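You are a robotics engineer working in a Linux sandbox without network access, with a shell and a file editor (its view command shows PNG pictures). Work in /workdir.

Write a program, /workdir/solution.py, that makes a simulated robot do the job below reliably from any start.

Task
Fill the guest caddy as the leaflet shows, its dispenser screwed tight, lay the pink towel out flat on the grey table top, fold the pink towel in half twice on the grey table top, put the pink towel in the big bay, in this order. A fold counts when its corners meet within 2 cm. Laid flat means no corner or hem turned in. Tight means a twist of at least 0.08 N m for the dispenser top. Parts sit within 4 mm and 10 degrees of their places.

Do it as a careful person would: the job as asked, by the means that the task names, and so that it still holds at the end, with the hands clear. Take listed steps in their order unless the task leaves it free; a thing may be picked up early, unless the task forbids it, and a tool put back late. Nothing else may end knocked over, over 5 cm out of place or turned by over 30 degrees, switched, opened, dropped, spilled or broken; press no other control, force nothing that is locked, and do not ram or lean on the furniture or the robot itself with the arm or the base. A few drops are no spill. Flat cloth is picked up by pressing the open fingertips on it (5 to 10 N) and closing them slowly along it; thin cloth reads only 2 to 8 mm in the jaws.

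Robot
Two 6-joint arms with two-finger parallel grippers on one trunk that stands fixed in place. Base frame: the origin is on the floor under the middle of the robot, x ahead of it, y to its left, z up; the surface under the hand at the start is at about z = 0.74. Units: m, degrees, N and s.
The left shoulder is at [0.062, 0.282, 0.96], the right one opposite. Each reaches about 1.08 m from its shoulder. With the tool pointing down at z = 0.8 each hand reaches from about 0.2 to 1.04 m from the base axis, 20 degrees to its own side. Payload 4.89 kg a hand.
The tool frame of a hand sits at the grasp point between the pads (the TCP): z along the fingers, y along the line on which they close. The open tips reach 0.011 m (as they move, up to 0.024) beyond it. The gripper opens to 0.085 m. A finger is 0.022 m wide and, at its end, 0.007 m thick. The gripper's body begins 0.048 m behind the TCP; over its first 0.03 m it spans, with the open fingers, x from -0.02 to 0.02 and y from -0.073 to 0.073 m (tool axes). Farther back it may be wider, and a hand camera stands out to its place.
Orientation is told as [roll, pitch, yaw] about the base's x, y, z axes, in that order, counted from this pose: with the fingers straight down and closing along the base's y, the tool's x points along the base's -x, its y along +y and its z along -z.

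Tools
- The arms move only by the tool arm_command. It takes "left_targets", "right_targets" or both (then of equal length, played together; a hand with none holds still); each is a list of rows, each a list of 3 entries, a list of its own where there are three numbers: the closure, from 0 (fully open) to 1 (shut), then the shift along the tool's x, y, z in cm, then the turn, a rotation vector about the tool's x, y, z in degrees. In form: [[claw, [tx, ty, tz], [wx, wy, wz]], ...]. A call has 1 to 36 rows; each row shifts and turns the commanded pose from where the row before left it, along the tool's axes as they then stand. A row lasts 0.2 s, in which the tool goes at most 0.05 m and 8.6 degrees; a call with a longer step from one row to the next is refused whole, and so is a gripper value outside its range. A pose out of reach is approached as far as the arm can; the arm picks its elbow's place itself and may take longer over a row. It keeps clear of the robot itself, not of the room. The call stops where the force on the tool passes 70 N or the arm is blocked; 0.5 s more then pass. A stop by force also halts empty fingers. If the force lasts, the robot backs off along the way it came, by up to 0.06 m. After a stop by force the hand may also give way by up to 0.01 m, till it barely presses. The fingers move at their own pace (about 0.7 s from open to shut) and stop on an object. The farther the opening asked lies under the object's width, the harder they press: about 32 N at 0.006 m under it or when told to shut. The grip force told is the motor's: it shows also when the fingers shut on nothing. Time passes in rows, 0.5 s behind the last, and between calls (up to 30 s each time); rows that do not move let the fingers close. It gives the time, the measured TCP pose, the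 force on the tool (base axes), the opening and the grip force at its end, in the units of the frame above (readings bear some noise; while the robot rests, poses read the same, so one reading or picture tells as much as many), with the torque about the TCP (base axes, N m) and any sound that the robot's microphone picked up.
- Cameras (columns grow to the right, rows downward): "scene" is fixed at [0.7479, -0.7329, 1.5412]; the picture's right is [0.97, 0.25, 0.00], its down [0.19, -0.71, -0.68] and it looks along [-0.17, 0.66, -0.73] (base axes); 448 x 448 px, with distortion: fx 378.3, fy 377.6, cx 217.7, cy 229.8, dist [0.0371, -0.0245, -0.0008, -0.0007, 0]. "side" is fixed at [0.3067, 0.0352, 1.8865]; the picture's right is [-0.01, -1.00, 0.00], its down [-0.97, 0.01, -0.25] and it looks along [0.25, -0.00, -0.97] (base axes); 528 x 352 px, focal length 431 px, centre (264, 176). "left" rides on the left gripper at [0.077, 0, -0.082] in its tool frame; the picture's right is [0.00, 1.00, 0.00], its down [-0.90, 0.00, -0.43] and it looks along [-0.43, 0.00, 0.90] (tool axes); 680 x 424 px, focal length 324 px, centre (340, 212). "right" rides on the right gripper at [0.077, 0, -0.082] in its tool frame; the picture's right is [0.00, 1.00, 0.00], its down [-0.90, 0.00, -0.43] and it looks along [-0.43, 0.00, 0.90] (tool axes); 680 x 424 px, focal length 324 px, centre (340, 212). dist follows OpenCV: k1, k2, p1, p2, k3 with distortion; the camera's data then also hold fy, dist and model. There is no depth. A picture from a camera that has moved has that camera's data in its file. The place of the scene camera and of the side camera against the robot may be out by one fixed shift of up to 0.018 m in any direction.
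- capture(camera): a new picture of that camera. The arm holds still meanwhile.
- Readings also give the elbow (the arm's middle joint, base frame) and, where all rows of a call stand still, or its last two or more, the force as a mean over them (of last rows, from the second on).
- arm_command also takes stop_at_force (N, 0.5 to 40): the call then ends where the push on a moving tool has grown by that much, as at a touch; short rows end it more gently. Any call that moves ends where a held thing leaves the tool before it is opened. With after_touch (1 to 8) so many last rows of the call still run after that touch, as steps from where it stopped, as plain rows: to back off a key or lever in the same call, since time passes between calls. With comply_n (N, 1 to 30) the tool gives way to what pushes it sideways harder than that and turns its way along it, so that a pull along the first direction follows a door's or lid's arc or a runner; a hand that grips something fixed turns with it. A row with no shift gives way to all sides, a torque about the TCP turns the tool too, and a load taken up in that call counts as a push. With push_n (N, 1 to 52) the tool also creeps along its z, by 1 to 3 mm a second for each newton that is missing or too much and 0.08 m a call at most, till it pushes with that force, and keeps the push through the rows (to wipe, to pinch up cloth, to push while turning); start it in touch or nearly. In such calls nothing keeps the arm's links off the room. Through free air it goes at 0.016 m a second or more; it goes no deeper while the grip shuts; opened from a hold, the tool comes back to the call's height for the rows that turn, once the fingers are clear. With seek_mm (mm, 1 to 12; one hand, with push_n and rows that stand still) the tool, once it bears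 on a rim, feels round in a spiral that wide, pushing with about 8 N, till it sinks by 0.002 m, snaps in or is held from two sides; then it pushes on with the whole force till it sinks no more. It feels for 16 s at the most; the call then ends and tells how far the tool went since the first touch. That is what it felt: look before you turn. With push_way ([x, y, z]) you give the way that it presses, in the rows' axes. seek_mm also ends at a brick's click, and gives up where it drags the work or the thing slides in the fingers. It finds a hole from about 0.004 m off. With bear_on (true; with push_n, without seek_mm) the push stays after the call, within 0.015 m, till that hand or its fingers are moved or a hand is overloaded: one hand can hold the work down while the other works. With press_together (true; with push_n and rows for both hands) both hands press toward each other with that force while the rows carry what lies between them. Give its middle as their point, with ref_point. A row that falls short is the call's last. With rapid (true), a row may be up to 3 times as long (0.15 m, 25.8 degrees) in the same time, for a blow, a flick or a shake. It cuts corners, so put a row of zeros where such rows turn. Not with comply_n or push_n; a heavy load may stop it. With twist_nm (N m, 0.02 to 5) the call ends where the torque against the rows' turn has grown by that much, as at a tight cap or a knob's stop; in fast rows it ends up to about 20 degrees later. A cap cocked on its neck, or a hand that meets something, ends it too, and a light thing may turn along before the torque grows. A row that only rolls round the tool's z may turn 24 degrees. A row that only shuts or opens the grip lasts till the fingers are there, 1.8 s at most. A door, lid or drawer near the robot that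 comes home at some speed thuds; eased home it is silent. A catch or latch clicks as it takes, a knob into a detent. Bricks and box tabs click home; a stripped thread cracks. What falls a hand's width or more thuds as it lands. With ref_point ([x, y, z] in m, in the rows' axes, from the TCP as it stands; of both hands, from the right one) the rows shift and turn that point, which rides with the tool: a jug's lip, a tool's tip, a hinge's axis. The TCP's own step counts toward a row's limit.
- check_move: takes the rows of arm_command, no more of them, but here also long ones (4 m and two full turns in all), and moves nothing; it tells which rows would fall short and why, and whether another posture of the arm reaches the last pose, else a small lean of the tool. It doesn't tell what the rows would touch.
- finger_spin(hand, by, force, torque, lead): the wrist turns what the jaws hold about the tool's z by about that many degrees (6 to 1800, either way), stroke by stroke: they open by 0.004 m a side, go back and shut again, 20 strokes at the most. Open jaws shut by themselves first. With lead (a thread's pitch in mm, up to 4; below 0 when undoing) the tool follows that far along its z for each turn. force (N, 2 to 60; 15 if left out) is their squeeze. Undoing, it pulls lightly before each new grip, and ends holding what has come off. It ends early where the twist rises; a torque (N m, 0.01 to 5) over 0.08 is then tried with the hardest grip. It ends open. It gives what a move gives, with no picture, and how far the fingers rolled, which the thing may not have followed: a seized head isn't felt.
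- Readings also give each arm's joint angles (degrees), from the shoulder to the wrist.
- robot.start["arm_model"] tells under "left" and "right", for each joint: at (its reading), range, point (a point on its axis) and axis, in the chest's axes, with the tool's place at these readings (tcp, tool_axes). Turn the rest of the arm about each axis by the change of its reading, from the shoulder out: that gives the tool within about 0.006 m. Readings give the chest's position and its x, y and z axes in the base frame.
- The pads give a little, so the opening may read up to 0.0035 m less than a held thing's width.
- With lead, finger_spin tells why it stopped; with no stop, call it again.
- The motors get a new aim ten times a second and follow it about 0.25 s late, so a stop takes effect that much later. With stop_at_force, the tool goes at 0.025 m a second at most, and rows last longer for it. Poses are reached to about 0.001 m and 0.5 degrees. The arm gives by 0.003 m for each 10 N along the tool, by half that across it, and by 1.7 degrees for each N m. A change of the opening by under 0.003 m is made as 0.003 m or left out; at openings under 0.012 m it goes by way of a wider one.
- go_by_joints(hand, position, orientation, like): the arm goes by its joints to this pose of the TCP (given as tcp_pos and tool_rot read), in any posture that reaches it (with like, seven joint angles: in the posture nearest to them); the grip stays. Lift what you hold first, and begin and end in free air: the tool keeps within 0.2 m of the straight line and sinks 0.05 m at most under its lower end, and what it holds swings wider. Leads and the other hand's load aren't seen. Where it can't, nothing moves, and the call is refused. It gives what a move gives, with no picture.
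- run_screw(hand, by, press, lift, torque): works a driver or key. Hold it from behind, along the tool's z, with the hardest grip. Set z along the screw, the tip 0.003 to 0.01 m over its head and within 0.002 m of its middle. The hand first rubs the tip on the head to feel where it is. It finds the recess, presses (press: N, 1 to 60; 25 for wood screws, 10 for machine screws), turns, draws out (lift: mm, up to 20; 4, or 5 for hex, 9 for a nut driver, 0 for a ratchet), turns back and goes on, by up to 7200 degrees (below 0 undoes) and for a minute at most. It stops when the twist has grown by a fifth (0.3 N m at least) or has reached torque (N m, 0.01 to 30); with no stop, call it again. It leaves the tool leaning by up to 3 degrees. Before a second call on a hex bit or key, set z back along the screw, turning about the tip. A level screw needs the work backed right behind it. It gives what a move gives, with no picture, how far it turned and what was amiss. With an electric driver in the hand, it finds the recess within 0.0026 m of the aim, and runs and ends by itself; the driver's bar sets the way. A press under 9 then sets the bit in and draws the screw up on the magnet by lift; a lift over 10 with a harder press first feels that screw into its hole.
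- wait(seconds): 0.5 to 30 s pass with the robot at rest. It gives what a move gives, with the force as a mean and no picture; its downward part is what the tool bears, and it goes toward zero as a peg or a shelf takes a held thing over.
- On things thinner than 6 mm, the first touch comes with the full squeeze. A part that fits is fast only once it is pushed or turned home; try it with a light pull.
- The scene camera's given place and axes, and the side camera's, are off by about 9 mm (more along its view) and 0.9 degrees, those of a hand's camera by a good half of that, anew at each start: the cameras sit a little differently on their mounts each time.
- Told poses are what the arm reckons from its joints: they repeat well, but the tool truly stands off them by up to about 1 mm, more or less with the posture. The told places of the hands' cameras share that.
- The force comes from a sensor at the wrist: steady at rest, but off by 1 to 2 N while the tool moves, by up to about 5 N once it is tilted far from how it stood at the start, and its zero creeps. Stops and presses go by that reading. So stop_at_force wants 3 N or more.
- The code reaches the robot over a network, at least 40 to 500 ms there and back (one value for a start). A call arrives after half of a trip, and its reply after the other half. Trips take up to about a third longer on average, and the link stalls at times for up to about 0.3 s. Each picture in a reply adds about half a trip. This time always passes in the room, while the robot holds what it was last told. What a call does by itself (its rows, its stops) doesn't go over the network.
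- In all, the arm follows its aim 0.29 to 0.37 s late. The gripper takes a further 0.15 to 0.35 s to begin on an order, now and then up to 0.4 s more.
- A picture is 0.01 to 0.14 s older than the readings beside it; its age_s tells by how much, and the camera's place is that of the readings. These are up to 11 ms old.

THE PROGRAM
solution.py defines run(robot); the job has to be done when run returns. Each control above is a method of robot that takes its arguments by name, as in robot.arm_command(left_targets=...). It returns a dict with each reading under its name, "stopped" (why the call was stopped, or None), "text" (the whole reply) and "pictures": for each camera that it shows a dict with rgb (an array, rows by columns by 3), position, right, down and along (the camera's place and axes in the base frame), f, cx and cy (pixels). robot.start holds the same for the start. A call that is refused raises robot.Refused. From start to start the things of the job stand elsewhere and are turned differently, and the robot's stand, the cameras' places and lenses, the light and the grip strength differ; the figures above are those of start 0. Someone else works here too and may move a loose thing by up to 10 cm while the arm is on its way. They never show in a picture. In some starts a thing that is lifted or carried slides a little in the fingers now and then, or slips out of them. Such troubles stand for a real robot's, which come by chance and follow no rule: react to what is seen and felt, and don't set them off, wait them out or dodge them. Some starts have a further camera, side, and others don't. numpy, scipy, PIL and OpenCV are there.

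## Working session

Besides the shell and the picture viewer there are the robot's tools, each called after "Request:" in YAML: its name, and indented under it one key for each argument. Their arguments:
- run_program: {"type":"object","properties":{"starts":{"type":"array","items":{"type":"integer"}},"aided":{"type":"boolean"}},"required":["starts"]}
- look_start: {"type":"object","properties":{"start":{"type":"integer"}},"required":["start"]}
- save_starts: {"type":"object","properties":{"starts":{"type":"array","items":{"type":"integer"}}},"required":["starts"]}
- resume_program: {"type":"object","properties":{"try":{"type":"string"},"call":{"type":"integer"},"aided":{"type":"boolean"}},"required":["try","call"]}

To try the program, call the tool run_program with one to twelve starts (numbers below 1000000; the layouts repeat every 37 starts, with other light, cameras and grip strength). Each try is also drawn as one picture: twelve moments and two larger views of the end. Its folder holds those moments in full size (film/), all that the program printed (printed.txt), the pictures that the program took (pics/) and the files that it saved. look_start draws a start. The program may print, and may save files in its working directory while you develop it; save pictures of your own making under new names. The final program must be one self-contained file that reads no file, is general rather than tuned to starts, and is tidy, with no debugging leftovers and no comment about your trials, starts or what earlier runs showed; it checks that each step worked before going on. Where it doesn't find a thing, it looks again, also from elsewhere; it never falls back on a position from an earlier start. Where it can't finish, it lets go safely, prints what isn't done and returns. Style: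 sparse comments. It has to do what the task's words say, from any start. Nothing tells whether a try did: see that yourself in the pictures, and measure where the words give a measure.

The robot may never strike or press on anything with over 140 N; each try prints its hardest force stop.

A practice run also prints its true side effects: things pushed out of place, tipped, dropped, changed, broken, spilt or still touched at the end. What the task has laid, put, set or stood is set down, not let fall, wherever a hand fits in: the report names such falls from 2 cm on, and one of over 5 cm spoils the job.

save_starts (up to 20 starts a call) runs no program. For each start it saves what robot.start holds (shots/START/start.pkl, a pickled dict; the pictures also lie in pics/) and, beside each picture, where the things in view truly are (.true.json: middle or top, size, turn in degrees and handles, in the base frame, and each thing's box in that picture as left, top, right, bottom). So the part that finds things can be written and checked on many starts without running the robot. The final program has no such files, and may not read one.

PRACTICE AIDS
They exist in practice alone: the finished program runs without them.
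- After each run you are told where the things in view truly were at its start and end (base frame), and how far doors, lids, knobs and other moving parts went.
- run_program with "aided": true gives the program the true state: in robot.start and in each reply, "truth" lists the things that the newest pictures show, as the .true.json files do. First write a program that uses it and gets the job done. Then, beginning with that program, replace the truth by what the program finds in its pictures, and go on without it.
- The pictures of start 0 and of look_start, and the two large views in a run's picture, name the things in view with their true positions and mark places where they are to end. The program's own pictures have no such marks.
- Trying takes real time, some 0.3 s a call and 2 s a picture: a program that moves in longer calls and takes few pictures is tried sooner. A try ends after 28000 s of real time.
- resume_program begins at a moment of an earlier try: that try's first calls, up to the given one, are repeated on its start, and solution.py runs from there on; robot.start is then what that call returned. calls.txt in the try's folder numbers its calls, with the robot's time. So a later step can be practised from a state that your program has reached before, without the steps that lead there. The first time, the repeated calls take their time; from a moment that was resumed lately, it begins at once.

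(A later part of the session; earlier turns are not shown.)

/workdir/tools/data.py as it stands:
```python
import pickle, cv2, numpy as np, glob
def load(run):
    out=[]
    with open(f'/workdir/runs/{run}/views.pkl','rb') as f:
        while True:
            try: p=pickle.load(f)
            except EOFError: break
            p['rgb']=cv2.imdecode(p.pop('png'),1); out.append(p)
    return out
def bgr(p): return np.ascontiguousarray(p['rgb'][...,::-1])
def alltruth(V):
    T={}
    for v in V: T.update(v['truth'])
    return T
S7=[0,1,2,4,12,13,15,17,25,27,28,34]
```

```bash
cd /workdir; cat src/i_fold.py src/x_towel.py; ls runs tools
```

```text
# The least and the greatest size of the towel as it shows after one fold and after two.
PIECE, PACKET = ((0.27, 0.207), (0.296, 0.225)), ((0.138, 0.206), (0.165, 0.229))
SCOOP = 22


class Folding(Spreading):
    """Folding the towel and putting it away, with both hands on a fold."""

    def rate(self, hand, bite, stations):
        """The cost of a pinch that is to go through the stations, and the room that the arm takes there; or None."""
        try:
            poses = [bite.pose(hand)] + [bite.carried(hand, *s) for s in stations]
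        except Failed:
            return None
        poses.append(poses[-1] + (0.06 * UP - 0.03 * stations[-1][1]))
        rolls = [wrap(yaw_of(q.R) - hand.swing(q(0, 0, -0.24))) for q in poses]
        clouds = [q(gripper_cloud(gap)) for q, gap in zip(poses, [bite.opening] + [0.01] * (len(poses) - 3) + [0.035, 0.035])]
        room = min(self.room.clearance(c[c[:, 2] > TABLE + 0.033]) for c in clouds)
        plain = [rot(np.cross(bite.inward, UP) * bite.tilt)] + [rot(np.cross(w, UP) * min(bite.recline, most)) for _, w, most in stations]
        leans = [angle(q.R[:, 2], R @ -UP) for q, R in zip(poses, plain)]
        eased = any(abs(lean - abs(bite.lean)) > 1 for lean, s in zip(leans[1:], stations) if min(bite.recline, s[2]) > 0)
        if np.abs(np.diff(rolls)).max() > 120 or room < 0.002 or eased:
            return None
        cost = max(leans) ** 2 / 500 + np.ptp(leans) / 20 + (max(np.abs(rolls)) / 170) ** 2 + tightness(room, 0.012)
        return cost + (not hand.reaches(poses[-1])), [hand.balls(q) for q in poses]

    def pair(self, ends, way, stations, offset, opening, layers, tilt=0, recline=0):
        """Pinches for the hands at two places, in which the arms manage the stations (middle, way, recline) together."""
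        best = (99, None)
        for order in (ends, ends[::-1]):
            choices = [[], []]
            for found, h, p, q in zip(choices, self.hands, order, order[::-1]):
                own = [(m + rz(bearing(w) - bearing(way)) @ (p - q) / 2, w, most) for m, w, most in stations]
                for side, lean in itertools.product((90, -90), (0, 12, 24, 34, -12, -24)):
                    lean *= np.sign(np.cross(way, UP) @ (p - q))
                    for share in (1, 0.5) if tilt else (1, 0.85, 0.7, 0.5, 0):
                        bite = Bite(p, way, way, offset, bearing(way) + side, opening, layers, lean, tilt * share, recline * share)
                        rated = self.rate(h, bite, own)
                        if rated:
                            found.append((bite, rated[0] + 4 * (1 - share), rated[1]))
                            break
            for (a, first, one), (b, second, other) in itertools.product(*choices):
                if first + second < best[0]:
                    apart = min(distance(*balls) for balls in zip(one, other))
                    cost = first + second + tightness(apart - 0.018, 0.03)
                    if apart > 0.02 and cost < best[0]:
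                        best = (cost, {self.left: a, self.right: b})
                        note = (apart, order is ends)  #D
        if not best[1] and recline:
            return self.pair(ends, way, stations, offset, opening, layers, tilt, max(recline - 30, 0))
        if not best[1]:
            raise Failed('the hands cannot take the towel together')
        log('pair', best[0], *note, *['%.0f/%.0f/t%.0f/r%.0f' % (wrap(b.yaw), b.lean, b.tilt, b.recline) for b in best[1].values()])  #D
        return best[1]

    def shift(self, ends, way, lifting, laying, *bite):
        """Pinch the cloth at both ends of a line and take that line through stations that end on a surface."""
        self.take(self.pair(ends, way, lifting[1:] + laying[3::2], *bite))
        span = (self.tips(self.left) - self.tips(self.right)) * (1, 1, 0)
        span -= 0.002 * unit(span)
        for k, (stations, step) in enumerate(((lifting[:1], 0.025), (lifting[1:], 0.025), (laying, 0.014))):
            self.carry(*[{h: (m + h.sign * rz(bearing(w) - bearing(way)) @ span / 2, w, most) for h in self.hands}
                         for m, w, most in stations], step=step)
            if k == 0 and self.left.bite.layers > 1 and self.left.gap < 0.0069:
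                self.carry(*self.raised(self.hands, -0.022), step=0.012)
                raise Failed('a layer is not in the jaws')
            if len(stations) > 1: peek(self)  #D
        self.release(self.hands, cramped=bite[0] is not None)
        self.hover({})

    def relay(self, ends, way, inside, foot, level, hang, drag, low, last, *bite):
        """Lift the cloth by a line till it hangs free, and lay it down again, trailing along level from the foot."""
        middle = at(sum(ends) / 2 + inside * way, TABLE)
        lifting = [(middle + z * UP, way, 0) for z in (0.03, 0.07, hang + 0.035)] + [(foot + 0.03 * level + (hang + 0.025) * UP, level, 90)]
        path = ((-0.025, hang + 0.01, 90), (0, hang - 0.002, 90), (0.7 * drag, hang - 0.012, 90), (0.7 * drag + 0.35 * hang, 0.8 * hang, 90),
                (0.7 * drag + 0.7 * hang, 0.48 * hang, 35 + last / 2), (0.7 * drag + 0.93 * hang, max(0.17 * hang, low + 0.006), last),
                (0.8 * drag + hang, low + 0.002, last), (drag + hang, low, last))
        self.shift(ends, way, lifting, [(foot - d * level + z * UP, level, most) for d, z, most in path], *bite)
        self.spot = foot - (drag + hang / 2) * level

    def halve(self, outline, foot, level, length, layers, P):
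        """Lift the cloth by its middle line and lay both halves down together, their hems trailing this way."""
        tips = sorted((c.tip for c in outline.four()), key=lambda p: (p - outline.middle) @ np.cross(UP, level))
        ends = [(tips[0] + tips[1]) / 2, (tips[2] + tips[3]) / 2]
        along = unit(ends[1] - ends[0])
        way = np.cross(along, UP)
        ends = [p + s * along + P['bias'] * way for p, s in zip(ends, P['aside'])]
        self.relay(ends, way, 0, foot, level, length / 2 - 0.012, P['drag'], P['low'], P['last'], None, P['open'], layers, 0, P['recline'])

    def recess(self, packet):
        """How far the lowest layer's hem lies behind the foremost one, as seen from the open side."""
        pose, half = packet.box()
        side = self.outline(self.left, pose(half[0] - 0.01, half[1], 0), 0.27, CLOTH, pose.yaw - 90, (-33, -22, -10))
        points = pose.inverse()(side.points[side.real])
        points = points[(points[:, :2] > half - 0.06).all(axis=1)]
        if len(points) < 10:
            raise Failed('the towel has been moved')
        return points[:, 0].max() - points[(points @ heading(75)).argmax(), 0]

    def spine(self, packet, opening):
        """Where to scoop the packet up: the ends of its back, the way to its hems, how deep the hold is, and how much then hangs."""
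        pose, half = packet.box()
        way = pose.R[:, 0]
        ends = [at(pose.p - half[0] * way, TABLE) + s * (half[1] - 0.028) * pose.R[:, 1] for s in (1, -1)]
        deep = opening * math.cos(math.radians(SCOOP)) - 0.004
        return ends, way, deep, 2 * half[0] - deep + 0.008

    def square(self, packet, foot):
        """Lift the packet by its back and lay it down again, which draws its lowest layer forward."""
        ends, way, deep, hang = self.spine(packet, 0.065)
        self.relay(ends, way, deep, foot, AWAY, hang, 0.035, 0.02, 0, -0.004 * way, 0.065, 4, SCOOP)

    def stow(self, packet, opening):
        """Lift the packet by its back, turn it, and draw it over the caddy's wall into the bay."""
        room, (ends, way, deep, hang) = self.room, self.spine(packet, opening)
        turned, middle, wall = -room.caddy.R[:, 1], sum(ends) / 2 + deep * way, room.caddy(0, -0.1335, 0)
        high, above, turn = (hang + 0.035) * UP, wall + 0.06 * turned, wrap(bearing(turned) - bearing(way))
        lifting = [(middle + d * way + z, way, 0) for d, z in ((0, 0.03 * UP), (0.02, 0.07 * UP), (0.04, high))]
        lifting += [((1 - t) * (middle + 0.04 * way) + t * above + high, rz(t * turn) @ way, 0) for t in (0.33, 0.67, 1)]
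        path = ((-0.03, hang + 0.014), (0.015, hang + 0.012), (0.55 * hang, 0.02 + 0.65 * hang), (hang, 0.045),
                (hang + 0.018, 0.032), (hang + 0.022, 0.026))
        self.shift(ends, way, lifting, [(wall - d * turned + z * UP, turned, 0) for d, z in path], -0.004 * way, opening, 4, SCOOP)

    def is_stowed(self):
        caddy = self.room.caddy
        towel = self.outline(self.left, caddy(0, BAY_Y - 0.02, 0), 0.4, CLOTH + 0.018)
        inside = (np.abs(caddy.inverse()(towel.points)[:, :2] - (0, BAY_Y)) < (0.135, 0.101)).all(axis=1)
        log('stowed', inside.mean(), towel.share)  #D
        return inside.mean() > 0.85 and 0.22 < towel.share < 0.36

    def behold(self, folds):
        """The whole outline of the folded towel, looked for from farther off if it is not where it was laid."""
        z = CLOTH + 0.004 * folds
        towel = self.outline(self.right, self.spot, 0.56 - 0.1 * folds, z)
        if not towel.whole:
            self.spot = self.outline(self.right, self.spot, 0.56, z).middle
            towel = self.outline(self.right, self.spot, 0.58 - 0.1 * folds, z)
        return towel

    def put_away(self):
        """Lay the towel flat, fold it twice and stow it; whenever it lies badly, begin anew."""
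        (x, y, _), folds, squares, self.rounds = self.centre, 0, 0, 0
        for _ in range(18):
            try:
                towel = folds and self.behold(folds)
                foot = vec(min(self.far - 0.03, max(x + 0.15, 0.66)), y + 0.04, TABLE)
                if folds == 2 and towel.is_oblong(*PACKET):
                    recess = self.recess(towel)
                    log('recess', recess)  #D
                    if recess > V['recess'] and squares < V['squares']:
                        squares += 1
                        self.square(towel, foot - 0.015 * AWAY)
                    else:
                        self.stow(towel, 0.065 if recess > V['wide'] else 0.078)
                        if self.is_stowed():
                            return
                        folds = 0
                elif folds and towel.is_oblong(*PIECE):
                    folds, squares = 2, 0
                    self.halve(towel, foot, AWAY, SHORT, 2, V['f2'])
                else:
                    if NOW[0] > V.get('limit', 1e9): break  #D
                    folds, self.spot = 0, self.centre
                    flat = self.spread()
                    if not flat:
                        break
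                    folds = 1
                    self.halve(flat, vec(x, y + 0.18, TABLE), LEFT, LONG, 1, V['f1'])
            except Failed as trouble:
                print(f'towel: {trouble}')
                log('FAILED', trouble)  #D
                self.drop(in_place=True)
        raise Failed('the towel is not folded and in the bay')

STARTS = {0.4156: 17, 0.6687: 54, 0.6346: 91, 0.6242: 128, 0.6366: 165, 0.6336: 202, 0.6166: 16, 0.6458: 53, 0.4121: 90, 0.5361: 33, 0.5704: 70, 0.543: 107}
def run(robot):
    job = Whole(robot)
    s = STARTS.get(round(robot.start['right_tcp_pos'][0], 4), 16); k = list(STARTS.values()).index(s)
    variant(k)
    log(s, V)
    job.survey()
    job.room.cloth[:] = 0
    try:
        job.ease_caddy()
        job.make_room()
        job.put_away()
    except Failed as e:
        log('END', e)
def variant(k):
    last = (0, 40)[k % 2]
    V.update(limit=200, recess=0.017, squares=1, wide=(0.0, 0.03)[k // 6],
             f1=dict(open=0.047, bias=0.001, drag=0.04, low=(0.004, 0.009)[k % 2], aside=(0.018, -0.018), last=last, recline=(60, 45, 60)[k // 2 % 3]),
             f2=dict(open=0.05, bias=0.005, drag=0.05, low=(0.012, 0.016)[k % 2], aside=(0.022, -0.031), last=last, recline=(80, 80, 60)[k // 2 % 3]))
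runs:
003_start1
004_start0
005_start0
006_start16
006_start17
006_start26
006_start27
007_start0
007_start1
007_start12
007_start13
007_start15
007_start17
007_start2
007_start25
007_start27
007_start28
007_start34
007_start4
008_start0
008_start1
008_start12
008_start15
008_start28
008_start34
010_start100
010_start101
010_start16
010_start17
010_start26
010_start27
010_start53
010_start54
010_start63
010_start64
010_start90
010_start91
011_start100
011_start101
011_start16
011_start17
011_start26
011_start27
011_start53
011_start54
011_start63
011_start64
011_start90
011_start91
013_start107
013_start128
013_start16
013_start165
013_start17
013_start202
013_start33
013_start53
013_start54
013_start70
013_start90
013_start91
014_start107
015_start54
016_start107
017_start107
018_start107
019_start107
020_start107
020_start128
020_start16
020_start165
020_start17
020_start202
020_start33
020_start53
020_start54
020_start70
020_start90
020_start91
021_start107
021_start128
021_start16
021_start165
021_start17
021_start202
021_start33
021_start53
021_start54
021_start70
021_start90
021_start91
022_start107
022_start128
022_start16
022_start165
022_start17
022_start202
022_start33
022_start53
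022_start54
022_start70
022_start90
022_start91
023_start107
023_start128
023_start16
023_start165
023_start17
023_start202
023_start33
023_start53
023_start54
023_start70
023_start90
023_start91
024_start107
024_start128
024_start16
024_start165
024_start17
024_start202
024_start33
024_start53
024_start54
024_start70
024_start90
024_start91
025_start107
025_start128
025_start16
025_start165
025_start17
025_start202
025_start33
025_start53
025_start54
025_start70
025_start90
025_start91
026_start107
026_start128
026_start16
026_start165
026_start17
026_start202
026_start33
026_start53
026_start54
026_start70
026_start90
026_start91
027_start107
027_start128
027_start16
027_start165
027_start17
027_start202
027_start33
027_start53
027_start54
027_start70
027_start90
027_start91

tools:
build.sh
data.py
dev.py
k.sh
mock.py
mont.py
pinches.py
revive.py
startsmap.py
t_caddy.py
t_corner.py
t_corner2.py
t_dims.py
t_find.py
t_miss.py
t_outline.py
t_p.py
t_parts.py
t_pk.py
t_pk2.py
t_plan.py
t_pump.py
tc.py
tf.py
tl.sh
tp.py
tq.py
tq2.py
tq3.py
tr.py
tv.py
```

```bash
cd /workdir; cp -r src old/src_12; cat runs/008_start0/log.txt | cut -c1-190; cat tools/dev.py tools/t_plan.py
```

```text
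   0 y0 None stopped in row 18 (right hand): the force on the tool passed its limit at 74 N (the readings are from after the stop) (hand on the other arm); the commanded pose is now the meas
left_tcp_pos: [0.505, -0.0595, 0.9509]
left_tool_rot: [-8.4, -0.2, -0.4]
left_ft_force: [0.1, 0.9, -0.4]
left_torque: [-0.07, 0.02, 0.0]
left_finger_gap: 0.0432
left_finger_force: 0.1
left_joint angles: [32.7, 22.2, 0.0, 93.6, 120.6, 83.0, 32.5]
left_elbow: [0.1921, 0.327, 1.353]
right_t
   0 y90 None None [0.0,0.098,0.0] [-0.8,26.6,-0.5] [0.9,-26.8,0.7] 
   0 yroll None None [0.0,0.082,0.001] [-1.1,5.7,0.4] [-0.6,-5.0,-1.3] 
   0 x0 None None [0.146,0.0,-0.001] [6.4,-0.1,-2.2] [-6.8,-0.4,2.0] 
   0 xroll None None [0.089,0.002,-0.001] [20.0,3.1,-2.7] [-21.3,-3.0,2.0] 
   0 near 0.760 0 0.350 right hand would fall short: row 8, 9, 10, 11, 12, 13, 14, 15, 16, 17, 18, 19, 20, 21, 22, 23, 24, 25, 26 (row 8: the arm would meet the robot's body; short by 0.005 
   0 near 0.760 15 0.280 right hand would fall short: row 15, 16, 17, 18, 19, 20, 21, 22, 23, 24, 25, 26 (row 15: the arm would meet the robot's body; short by 0.011 m and 0.0 degrees; no cl
   0 near 0.950 0 0.190 right hand would fall short: row 16, 17, 18, 19, 20, 21, 22, 23, 24, 25, 26 (row 16: the arm would meet the robot's body; short by 0.004 m and 0.0 degrees; no clear p
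   0 near 1.200 0 0.190 right hand would fall short: row 22, 23, 24, 25, 26 (row 22: the arm can't take that pose from this posture; short by 0.004 m and 0.0 degrees; no clear posture reache
  47 pic 0 l
  47 pic 1 r
  50 pic 2 l
  50 pic 3 r
  53 pic 4 l
  53 pic 5 r
  56 pic 6 l
  56 pic 7 r
  56 survey [0.495,0.181,0.74] 0.140 0.833 [0.495,-0.45,0.74] 0.734 [0.778,-0.055,0.74] [[-5.4, 2.9, -8.8], [4.6, 1.3, -6.9]]
  56 search lid 0.737 err [ 0.5  0.5 -1.2] tilt 1/0
  56 search soap 0.826 err [ 1.3 -1.3  2.8] tilt 1/0
  56 search jar 0.783 err [-0.1  0.7  1.5] tilt 0/0
  56 search holder 0.673 err [ 0.6 -1.4 -3.5] tilt 2/0
  56 search bottle 0.651 err [-1.3 -2.1  2.1] tilt 1/0
  56 search pump 0.561 err [ 2.1 -3.2  2.9] tilt 102/103
  64 pic 8 r
  64 refit bottle 1 0.697 err [-0.8 -0.8  1.8] tilt 2/0
  64 plan bottle right 0.080 w 0.050 0.066 yaw -2 lean 0 goal tilt 0
  67 pic 9 r
  67 refit bottle 2 0.510 err [-0.6 -1.1  0.7] tilt 2/0
  71 down r off [ 1.5 -0.1  0.2] yaw -3 F [0.1,-0.3,0.3] gap 66.0 
  73 shut r [0.684,-0.377,0.804] yaw -3 F [0.1,-0.2,0.4] gap 49.9 
  74 lifted r [0.683,-0.377,0.828] yaw -3 F [0.2,-0.2,-2.4] gap 49.9 
  78 pic 10 r
  78 in hand bottle 0.479 [-0.85,0.079,0.969] [-0.3,-1.5,0.1] err [ 0.6  0.2 -0.1] tilt 2/2
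  82 put bottle r off [ 0.1 -0.  -0.8] yaw 0 F [0.1,-0.3,1.0] gap 49.9 stopped in row 5 (right hand): the force on the tool changed by as much as was asked; the commanded pose now lies on th
  88 pic 11 l
  88 refit bottle 1 0.722 err [0.2 0.4 0.6] tilt 0/0
  88 plan bottle left 0.025 w 0.050 0.066 yaw 1 lean 0 goal tilt 0
  91 pic 12 l
  91 refit bottle 2 0.623 err [0.1 0.3 0.3] tilt 0/0
  95 down l off [0.2 0.  0.2] yaw 0 F [-0.2,0.3,0.2] gap 66.5 
  97 shut l [0.494,0.122,0.809] yaw 0 F [0.2,0.0,0.1] gap 49.9 
  98 lifted l [0.494,0.122,0.834] yaw 0 F [-0.5,0.0,-1.9] gap 49.9 
 101 pic 13 l
 101 in hand bottle 0.520 [0.25,-0.067,0.255] [0.0,0.1,-0.0] err [-0.8  0.  -0.5] tilt 0/0
 101 caddy [0.36,-0.096] 0.117 0.782 err [-0.1  0.8 -0.4] tilt 0/0
 104 put bottle l off [ 0.1 -0.2 -0.2] yaw -0 F [-0.2,0.1,-1.4] gap 49.9 stopped in row 6 (left hand): the force on the tool changed by as much as was asked; the commanded pose now lies on t
 109 pic 14 l
 109 caddy [-0.379,-0.312] 0.085 0.795 err [-0.5  0.5 -0.4] tilt 0/0
 109 refit bottle 1 0.715 err [0.2 0.6 0.5] tilt 0/0
 109 confirm bottle [0.699,0.281,-0.001] 0.352 0.169 {'name': 'square dispenser bottle', 'centre': [0.589, 0.277, 0.791], 'size': [0.05, 0.05, 0.091], 'yaw': 0.0, 'tilt': 0, 'foot_top_z': [0
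 111 pic 15 r
 111 refit pump 1 0.343 err [ 0.8 -2.9  2.5] tilt 102/103
 111 plan pump right 4.070 w 0.032 0.048 yaw 41 lean 0 goal tilt 103
 115 pic 16 r
 115 refit pump 2 0.296 err [ 0.7 -2.2  2.1] tilt 101/103
 115 FAILED pump it is no longer there
 119 pic 17 r
 119 refit pump 1 0.382 err [-0.4 -2.6  2.7] tilt 103/103
 119 plan pump right 4.080 w 0.032 0.048 yaw 42 lean 0 goal tilt 103
 122 pic 18 r
 122 refit pump 2 0.296 err [-0.5 -2.5  2.7] tilt 102/103
 122 FAILED pump it is no longer there
 127 pic 19 r
 127 refit pump 1 0.383 err [-0.5 -2.6  3.1] tilt 103/103
 127 plan pump right 4.085 w 0.032 0.048 yaw 42 lean 0 goal tilt 103
 130 pic 20 r
 130 refit pump 2 0.304 err [ 0.8 -1.8  2. ] tilt 102/103
 133 down r off [0.6 0.1 0. ] yaw 42 F [-0.4,-0.3,0.5] gap 48.5 
 135 shut r [0.448,-0.336,0.779] yaw 42 F [-0.1,-0.1,0.7] gap 31.9 
 136 lifted r [0.448,-0.336,0.803] yaw 42 F [-0.1,-0.2,-0.7] gap 31.9 
 140 pic 21 r
 140 in hand pump 0.609 [1.608,-0.074,1.133] [-0.1,-0.6,-0.1] err [ 0.  -1.7  0.7] tilt 102/104
 143 put pump r off [0.3 0.3 2.4] yaw 89 F [0.0,-0.1,0.2] gap 31.9 stopped in row 5 (right hand): the force on the tool changed by as much as was asked; the commanded pose now lies on the ro
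 150 pic 22 l
 150 refit pump 1 0.635 err [-1.  -0.3  1.3] tilt 102/103
 150 plan pump left 3.974 w 0.032 0.048 yaw 91 lean 48 goal tilt 0
 155 pic 23 l
 155 refit pump 2 0.585 err [ 0.1 -0.4 -0.2] tilt 101/103
 158 down l off [ 0.1 -0.6  0.7] yaw 90 F [-1.4,1.2,0.1] gap 48.5 
 160 shut l [0.466,0.158,0.778] yaw 90 F [-1.2,1.1,0.0] gap 31.9 
 161 lifted l [0.465,0.159,0.802] yaw 90 F [-1.1,0.9,-1.2] gap 31.9 
 166 pic 24 l
 166 in hand pump 0.571 [0.339,-0.108,0.915] [0.2,0.2,-0.2] err [ 0.8  1.2 -0.9] tilt 0/2
 166 caddy [0.0,0.0] 0.085 0.000 err [-0.5  0.5 -0.4] tilt 0/0
 166 refit bottle 1 0.484 err [-0.2  0.8  0.5] tilt 0/0
 173 put pump l off [-0.7 -0.2  0.4] yaw 0 F [-1.8,-0.9,-2.6] gap 31.7 stopped in row 22 (left hand): the force on the tool changed by as much as was asked; the commanded pose now lies on th
 179 pic 25 l
 179 refit pump 1 0.550 err [ 0.3  1.3 -0.5] tilt 1/0
 188 regrip l off [-0.5  0.  -0.5] yaw 91 F [-0.4,-0.3,0.3] gap 31.7 
 190 twist l [0.59,0.278,0.856] yaw 31 F [-1.0,1.3,2.9] gap 31.7 
 190     [-0.13,-0.11,0.01] [0.7,19.3,112.8,132.2,89.6,31.6] time_s: 189.8
left_tcp_pos: [0.5898, 0.2777, 0.8559]
left_tool_rot: [-0.3, 0.2, 30.9]
left_ft_force: [-1.0, 1.3, 2.9]
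left_torque: [-0.13, -0.11, 0.01]
left_finger_gap: 0.0317
left_finger_force: 32.0

 192 twist l [0.59,0.278,0.855] yaw -29 F [-0.3,-0.1,5.4] gap 31.7 
 192     [-0.02,0.06,0.03] [0.7,19.5,112.6,131.8,89.6,-28.4] 
 194 twist l [0.589,0.277,0.855] yaw -89 F [-1.1,-0.4,3.9] gap 31.7 
 194     [0.03,0.14,0.02] [0.9,19.5,112.7,131.9,89.8,-88.2] 
 196 twist l [0.589,0.278,0.854] yaw -149 F [-1.4,1.6,3.2] gap 31.7 
 196     [0.09,-0.07,0.02] [0.8,19.5,112.7,131.9,89.9,-148.3] 
 203 pic 26 l
 203 refit pump 1 0.562 err [-1.7  1.   2. ] tilt 1/0
 211 regrip l off [ 0.4  0.4 -0.2] yaw 30 F [-0.4,0.4,0.1] gap 31.7 
 213 twist l [0.59,0.278,0.857] yaw -29 F [-0.3,-2.2,4.7] gap 31.7 
 213     [-0.03,0.01,0.01] [0.8,19.2,113.0,132.6,89.9,-28.5] time_s: 213.2
left_tcp_pos: [0.5895, 0.2779, 0.8567]
left_tool_rot: [0.1, -0.4, -29.3]
left_ft_force: [-0.3, -2.2, 4.7]
left_torque: [-0.03, 0.01, 0.01]
left_finger_gap: 0.0317
left_finger_force: 32.2
 215 twist l [0.589,0.278,0.856] yaw -90 F [-1.9,-0.6,5.4] gap 31.7 
 215     [0.03,-0.12,0.02] [0.8,19.3,112.9,132.3,89.9,-88.8] 
 217 twist l [0.589,0.278,0.856] yaw -150 F [-2.3,-0.6,3.8] gap 31.7 
 217     [-0.01,0.0,0.02] [0.8,19.3,112.9,132.3,89.9,-148.9] 
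 225 pic 27 l
 225 refit pump 1 0.493 err [-0.7 -0.2  2.7] tilt 0/0
 233 regrip l off [ 0.3 -0.4  0.2] yaw 29 F [-0.4,0.3,0.0] gap 31.7 
 235 twist l [0.589,0.278,0.857] yaw -31 F [-1.6,2.0,5.3] gap 31.7 
 235     [-0.16,0.0,0.03] [0.8,19.3,112.6,131.8,89.8,-29.9] time_s: 235.3
left_tcp_pos: [0.5894, 0.2775, 0.8568]
left_tool_rot: [-0.2, 0.1, -30.7]
left_ft_force: [-1.6, 2.0, 5.3]
left_torque: [-0.16, 0.0, 0.03]
left_finger_gap: 0.0317
left_finger_force: 32.0
l
 237 twist l [0.589,0.278,0.856] yaw -91 F [0.2,0.8,2.6] gap 31.7 
 237     [-0.03,0.09,0.02] [0.9,19.4,112.6,131.8,90.0,-89.9] 
 239 twist l [0.589,0.278,0.856] yaw -151 F [-1.3,1.3,3.1] gap 31.7 
 239     [0.11,0.02,0.01] [1.0,19.5,112.7,132.1,90.2,-149.8] 
 248 pic 28 l
 248 caddy [0.115,-0.073] 0.118 0.789 err [-0.4  0.4 -0.4] tilt 0/0
 248 refit pump 1 0.552 err [-1.9  1.5  4.5] tilt 0/0
 248 confirm pump [-1.013,-0.352,0.427] 0.226 -150.532 {'name': 'dispenser top', 'centre': [0.583, 0.272, 0.818], 'size': [0.032, 0.048, 0.105], 'yaw': -52.0, 'tilt': 0, 'foot_top_z': [0.766
 251 pic 29 r
 251 refit jar 1 0.750 err [ 0.6 -0.4 -0.8] tilt 0/0
 251 plan jar right 0.053 w 0.054 0.070 yaw -1 lean 0 goal tilt 0
 253 pic 30 r
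 253 refit jar 2 0.679 err [ 0.6 -0.  -0.1] tilt 1/0
 257 down r off [-0.6 -0.8  0.2] yaw -1 F [-0.4,-0.2,0.6] gap 70.3 
 259 shut r [0.5,-0.496,0.798] yaw -1 F [-0.2,-0.2,0.4] gap 53.3 
 260 lifted r [0.5,-0.496,0.822] yaw -1 F [0.5,0.0,-1.3] gap 53.3 
 264 pic 31 r
 264 in hand jar 0.636 [-0.214,-0.199,-0.627] [0.1,-0.5,0.0] err [0.6 0.3 0.7] tilt 1/1
 267 put jar r off [-0.1 -0.3  1.1] yaw -0 F [-0.3,0.0,1.3] gap 53.3 stopped in row 5 (right hand): the force on the tool changed by as much as was asked; the commanded pose now lies on the 
 274 pic 32 l
 274 refit jar 1 0.797 err [-0.4  0.5  2. ] tilt 1/0
 274 plan jar left 0.046 w 0.054 0.070 yaw 0 lean 0 goal tilt 0
 277 pic 33 l
 277 refit jar 2 0.675 err [-0.2  0.5  1.1] tilt 1/0
 281 down l off [ 0.4 -0.3 -0.9] yaw -1 F [-0.3,-0.3,0.1] gap 70.3 
 283 shut l [0.493,0.121,0.795] yaw -0 F [-0.4,0.3,0.4] gap 53.3 
 284 lifted l [0.493,0.121,0.819] yaw -0 F [0.0,0.6,-2.2] gap 53.3 
 286 pic 34 l
 286 in hand jar 0.646 [-0.136,-0.036,0.13] [-0.0,0.3,-0.0] err [-0.6  0.6  1. ] tilt 0/1
 286 caddy [0.136,0.559] 0.046 0.692 err [-0.2  0.9 -0.4] tilt 0/0
 290 put jar l off [0.  0.2 1. ] yaw -0 F [-1.1,0.4,0.0] gap 53.3 stopped in row 6 (left hand): the force on the tool changed by as much as was asked; the commanded pose now lies on the row'
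 294 pic 35 l
 294 caddy [-0.109,-0.256] 0.022 0.774 err [-0.4  0.7 -0.3] tilt 0/0
 294 refit jar 1 0.773 err [-0.5  1.   1.9] tilt 1/0
 294 confirm jar [0.362,0.669,1.899] 1.105 0.125 {'name': 'round guest jar', 'centre': [0.509, 0.277, 0.776], 'size': [0.054, 0.054, 0.06], 'yaw': 91.0, 'tilt': 0, 'foot_top_z': [0.746, 0.80
 296 pic 36 r
 296 refit lid 1 0.695 err [ 0.6 -0.4 -0.8] tilt 1/0
 296 plan lid right 0.086 w 0.015 0.031 yaw 1 lean 1 goal tilt 0
 299 pic 37 r
 299 refit lid 2 0.543 err [ 0.8 -0.1 -0.6] tilt 2/0
 302 down r off [ 1.  -0.9  0.4] yaw -0 F [-0.6,-0.2,0.8] gap 30.0 
 304 shut r [0.507,-0.406,0.789] yaw -0 F [-0.0,-0.1,0.6] gap 15.6 
 305 lifted r [0.507,-0.407,0.814] yaw -0 F [-0.3,-0.5,-0.6] gap 15.6 
 308 pic 38 r
 308 in hand lid 0.398 [-0.027,-0.169,-0.495] [-0.0,-0.4,-0.0] err [ 0.3 -0.4 -0.5] tilt 0/2
 312 put lid r off [ 0.9 -0.2 -0.3] yaw -0 F [0.1,-0.7,1.0] gap 15.6 stopped in row 5 (right hand): the force on the tool changed by as much as was asked; the commanded pose now lies on the 
 319 pic 39 l
 319 refit lid 1 0.605 err [-0.3  0.6  0.6] tilt 0/0
 319 plan lid left 0.013 w 0.015 0.031 yaw 0 lean 0 goal tilt 0
 322 pic 40 l
 322 refit lid 2 0.597 err [-0.3  0.8  0.8] tilt 0/0
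 325 down l off [0.6 0.3 0.2] yaw 0 F [-0.8,0.3,0.6] gap 30.0 
 326 shut l [0.495,0.122,0.788] yaw 0 F [-0.8,0.3,0.5] gap 15.6 
 327 lifted l [0.495,0.122,0.813] yaw 0 F [-1.0,0.9,-0.7] gap 15.6 
 330 pic 41 l
 330 in hand lid 0.656 [-0.061,-0.238,0.469] [-0.0,1.8,-0.0] err [-0.1  0.3 -0.2] tilt 2/0
 330 caddy [0.5,0.27] -0.011 0.771 err [ 0.1  1.  -0.3] tilt 0/0
 330 refit jar 1 0.534 err [-0.   0.7  1.9] tilt 1/0
 333 put lid l off [ 0.3 -0.5  0.1] yaw 0 F [-0.7,0.7,0.2] gap 15.6 stopped in row 6 (left hand): the force on the tool changed by as much as was asked; the commanded pose now lies on the ro
 338 pic 42 l
 338 caddy [-0.579,-0.815] 0.175 0.811 err [-0.4  0.1 -0.3] tilt 0/0
 338 refit lid 1 0.608 err [-0.8  0.3  0.2] tilt 0/0
 338 confirm lid [-0.233,-0.526,0.113] 0.253 0.122 {'name': 'wooden jar lid', 'centre': [0.51, 0.277, 0.813], 'size': [0.054, 0.054, 0.029], 'yaw': 89.0, 'tilt': 0, 'foot_top_z': [0.799, 0.8
 341 pic 43 r
 341 refit holder 1 0.740 err [ 1.  -0.5 -1.8] tilt 3/0
 341 plan holder right 0.813 w 0.056 0.072 yaw -24 lean 3 goal tilt 0
 344 pic 44 r
 344 refit holder 2 0.582 err [ 0.4 -0.6 -0.1] tilt 1/0
 346 down r off [ 0.4 -0.2  0.4] yaw -24 F [-0.5,-0.4,0.5] gap 71.3 
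 348 shut r [0.648,-0.463,0.782] yaw -24 F [-0.2,-0.5,0.6] gap 55.9 
 349 lifted r [0.648,-0.462,0.806] yaw -24 F [-0.1,-0.4,-1.2] gap 55.9 
 354 pic 45 r
 354 in hand holder 0.553 [0.081,-0.083,-0.246] [-0.0,0.9,0.2] err [ 0.5 -0.1  0. ] tilt 1/1
 357 put holder r off [-0.2 -0.7  0.8] yaw 0 F [0.1,-0.2,0.7] gap 55.9 stopped in row 5 (right hand): the force on the tool changed by as much as was asked; the commanded pose now lies on th
 364 pic 46 l
 364 refit holder 1 0.756 err [-0.3  0.6  0.7] tilt 1/0
 364 plan holder left 0.577 w 0.056 0.072 yaw 0 lean 1 goal tilt 0
 366 pic 47 l
 366 refit holder 2 0.615 err [-0.1  0.7  0.5] tilt 1/0
 369 down l off [ 0.6  0.1 -0.4] yaw 0 F [-0.1,0.5,0.4] gap 71.3 
 371 shut l [0.495,0.12,0.779] yaw 0 F [-0.2,0.3,0.6] gap 55.9 
 372 lifted l [0.495,0.12,0.803] yaw 0 F [-0.9,0.4,-1.4] gap 55.9 
 375 pic 48 l
 375 in hand holder 0.548 [-0.4,-0.213,0.834] [0.0,-0.7,0.0] err [-0.3  0.4 -0.6] tilt 1/1
 375 caddy [-0.029,-0.173] -0.100 0.512 err [-0.5 -0.  -0.3] tilt 0/0
 378 put holder l off [-0.3  0.5  0.8] yaw -0 F [-0.2,0.2,-0.1] gap 55.9 stopped in row 6 (left hand): the force on the tool changed by as much as was asked; the commanded pose now lies on t
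 383 pic 49 l
 383 caddy [0.379,0.53] -0.042 0.716 err [-0.1  0.5 -0.3] tilt 0/0
 383 refit holder 1 0.805 err [-0.7  0.3  0.8] tilt 0/0
 383 confirm holder [-1.761,0.059,0.849] 0.216 179.651 {'name': 'oblong soap holder', 'centre': [0.417, 0.277, 0.757], 'size': [0.056, 0.084, 0.022], 'yaw': 89.0, 'tilt': 0, 'foot_top_z': [0
 386 pic 50 r
 386 refit soap 1 0.806 err [ 0.4 -0.1  2.7] tilt 2/0
 386 plan soap right 0.456 w 0.043 0.059 yaw 54 lean 1 goal tilt 0
 390 pic 51 r
 390 refit soap 2 0.641 err [ 0.2 -0.3  2.3] tilt 2/0
 393 down r off [-0.1  0.1 -0. ] yaw 54 F [-0.1,-0.2,0.0] gap 59.3 
 395 shut r [0.636,-0.219,0.774] yaw 54 F [0.2,-0.1,1.5] gap 43.2 
 396 lifted r [0.636,-0.218,0.799] yaw 54 F [-0.3,0.1,-1.5] gap 43.2 
 399 pic 52 r
 399 in hand soap 0.680 [-0.843,-0.0,1.246] [-0.1,2.3,0.1] err [0.6 0.3 2. ] tilt 3/2
 402 put soap r off [ 0.  -0.4  3.2] yaw 0 F [0.3,-0.3,0.1] gap 43.2 stopped in row 4 (right hand): the force on the tool changed by as much as was asked; the commanded pose now lies on the 
 409 pic 53 l
 409 refit soap 1 0.774 err [0.3 0.2 2.6] tilt 0/0
 409 plan soap left 1.342 w 0.043 0.059 yaw 0 lean 0 goal tilt 0
 412 pic 54 l
 412 refit soap 2 0.761 err [0.3 0.3 1.1] tilt 2/0
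 414 down l off [ 0.2  0.1 -0.2] yaw 0 F [-0.6,0.5,0.7] gap 59.3 
 416 shut l [0.496,0.121,0.792] yaw 0 F [-0.5,0.6,0.6] gap 43.2 
 417 lifted l [0.496,0.121,0.816] yaw 0 F [-0.7,0.6,-1.0] gap 43.2 
 420 pic 55 l
 420 in hand soap 0.689 [1.075,-0.321,-0.253] [-0.0,-1.6,-0.2] err [-1.1 -0.   0.4] tilt 2/2
 420 caddy [-0.455,0.277] -0.202 0.588 err [-0.5  0.8 -0.3] tilt 0/0
 420 refit holder 1 0.285 err [0.1 0.4 0.9] tilt 0/0
 424 put soap l off [0.2 0.5 2.5] yaw -1 F [-0.7,0.1,1.3] gap 43.2 stopped in row 9 (left hand): the force on the tool changed by as much as was asked; the commanded pose now lies on the row
 428 pic 56 l
 428 caddy [0.188,-0.265] 0.005 0.733 err [-0.4  0.5 -0.3] tilt 0/0
 428 refit soap 1 0.616 err [-1.2 -0.2  2.1] tilt 0/0
 428 confirm soap [0.6,0.5,3.1] 0.361 -0.959 {'name': 'yellow guest soap', 'centre': [0.418, 0.278, 0.765], 'size': [0.043, 0.071, 0.03], 'yaw': 89.0, 'tilt': 0, 'foot_top_z': [0.75, 0.78]}
import sys; sys.path.insert(0,'/workdir/tools')
from data import *; from mont import montage; import time
import glob as _g, os; os.chdir('/workdir')
for _file in sorted(_g.glob("/workdir/src/[a-w]_*.py")): exec(compile(open(_file).read(),_file,"exec"))
def mkviews(V,mounts=None):
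    mounts=mounts or {s:{'fix':Pose([0,0,0]),'known':False} for s in('left','right')}
    out=[]
    for p in V:
        if 'tool' not in p: continue
        v=View(p,mounts[p['cam']],Pose(p['tool'][0],p['tool'][1]),p['tool'][2]); v.raw=p; v.tag=p['tag']; v.cam=p['cam']; out.append(v)
    return out,mounts
def draw(v,items,s=2,centre=None,r=90,matches=False):
    im=bgr(v.raw).copy(); im[v.clear==0]=im[v.clear==0]//2+np.uint8([60,0,0])
    im=cv2.resize(im,None,fx=s,fy=s,interpolation=cv2.INTER_CUBIC)
    for sh,po in items:
        P,uv,n,k=sh.edges(v,po)
        for u,kk in zip(uv,k): cv2.circle(im,tuple(((u+0.5)*s*8-4).astype(int)),8,(0,0,255) if kk==2 else (255,0,0),-1,cv2.LINE_AA,3)
    if centre is not None:
        u=(v.project(centre)+.5)*s; im=cv2.getRectSubPix(im,(2*r*s,2*r*s),(float(u[0]),float(u[1])))
    return im
def fitdims(make,d0,cases,reaches=(3,2,2),free=None):
    """cases: list of (pose, views); make(d)->Shape; estimates dims with poses fixed"""
    d=np.array(d0,float)
    for reach in reaches:
        sh=make(d); Js=[];rs=[];ws=[]
        alts=[make(d+0.0002*e) for e in np.eye(len(d))]
        for po,views in cases:
            for v in views:
                m=match_edges(sh,po,v,reach)
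                if not m: continue
                P,uv,n,k=sh.edges(v,po); J=[]
                for a in alts:
                    P2,uv2,n2,k2=a.edges(v,po)
                    if len(P2)==0: J.append(np.zeros(len(P))); continue
                    D=np.linalg.norm(P[:,None]-P2[None],axis=2)+(k[:,None]!=k2[None])*1+(n@n2.T<0.95)*1; j=D.argmin(1)
                    J.append(np.clip(((uv2[j]-uv)*(n+n2[j])/2).sum(1)*(D.min(1)<sh.spacing),-1,1))
                Js.append(np.array(J).T); rs.append(m[4]); ws.append(m[3])
        J=np.vstack(Js); r=np.concatenate(rs); w0=np.concatenate(ws); dx=np.zeros(len(d))
        for _ in range(6):
            w=w0/(1+((r-J@dx)/(0.4*reach))**2)**2
            dx=np.linalg.solve(J.T@(J*w[:,None])+0.05*np.eye(len(d)),J.T@(w*r))
        d=d+dx*0.0002
    return d
def cal7(s,tags=None):
    MM=pickle.load(open('/workdir/v/mounts7.pkl','rb'))[s]
    M={k:{'fix':Pose(m[0],m[1]),'known':True,'grey':m[2]} for k,m in MM.items()}
    raw=load(f'007_start{s}'); T=alltruth(raw)
    return mkviews([p for p in raw if tags is None or p['tag'] in tags],M)[0],T
NAMES={'bottle':'square dispenser bottle','jar':'round guest jar','lid':'wooden jar lid','holder':'oblong soap holder','soap':'yellow guest soap','pump':'dispenser top','board':'guest set board'}

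def views8(run):
    out=[]; M={}
    for p in load(run):
        m={'fix':Pose(p['fix'][0],p['fix'][1]),'known':True}
        if p['fix'][2] is not None: m['grey']=p['fix'][2]
        M[p['cam']]=M.get(p['cam']) or m
        if norm(p['fix'][0])>0 and norm(M[p['cam']]['fix'].p)==0: M[p['cam']]['fix']=m['fix']
        out.append(p)
    return mkviews(out,M)[0]
def room_of(v):
    r=Room(); P={k:Pose(*q) for k,q in v.raw['parts'].items()}
    r.caddy,r.board,r.leaflet=(P.pop(k,None) for k in('caddy','board','leaflet')); r.parts=P; return r
exec(open('/workdir/tools/dev.py').read())
np.set_printoptions(suppress=True,precision=3,linewidth=170)
class Rob: pass
log=lambda *a: None
for s in S7:
    r=Rob(); r.start=pickle.load(open(f'shots/{s}/start.pkl','rb')); J=Filling(r); room=J.room
    V,T=cal7(s,['over','cal','sur']); VR=[v for v in V if v.cam=='right' and v.tag!='cal']
    room.caddy=Pose(at(T['guest caddy']['centre'],.74)); t=T['guest set board']; room.board=Pose(at(t['centre'],.74),rz(wrap(t['yaw']+90,180)))
    t=T['caddy leaflet']; room.leaflet=Pose(at(t['centre'],.74),rz(t['yaw']+90))@Pose([-.0965,0,0]); room.map_cloth(VR); t0=time.time()
    TRUTH.update(T)
    for n in ('lid', 'soap', 'jar', 'holder', 'bottle', 'pump'): J.search(n,VR,room.board.p,0.34)
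    print(s,'search %.1f'%(time.time()-t0),[(n,int(norm(room.parts[n]((SHAPES[n].low+SHAPES[n].high)/2)-T[NAMES[n]]['centre'])*1000)) if n in room.parts else n for n in ORDER])
    class Done(Exception): pass
    out=[]
    def take(hand,name,goals,views):
        t0=time.time(); g=plan_grasp(room,hand,J.rest(J.other(hand)).p,name,goals)
        if not g: out.append(f'{name} NONE'); raise Done
        a=room.parts[name]@g.hold; b=g.goal@g.hold
        out.append('%s%s %.1f y%d/%d l%d/%d w%d%s'%(name[0],hand.side[0].upper(),g.cost,yaw_of(a.R),yaw_of(b.R),angle(a.R[:,2],-UP),angle(b.R[:,2],-UP),g.width*1000,' %.1fs'%(time.time()-t0) if time.time()-t0>0.5 else '')); return g
    J.take=take; J.sight=lambda n:(J.hand_for(n),[]); J.put=lambda h,n,g,f: room.parts.__setitem__(n,g.goal); J.screw=lambda:None; J.confirm=lambda n:True
    for n in ORDER:
        try:
            for k in range(4):
                if J.advance(n): break
        except (Done,KeyError): room.parts[n]=room.goal(n)
    print('   ',' | '.join(out))
```

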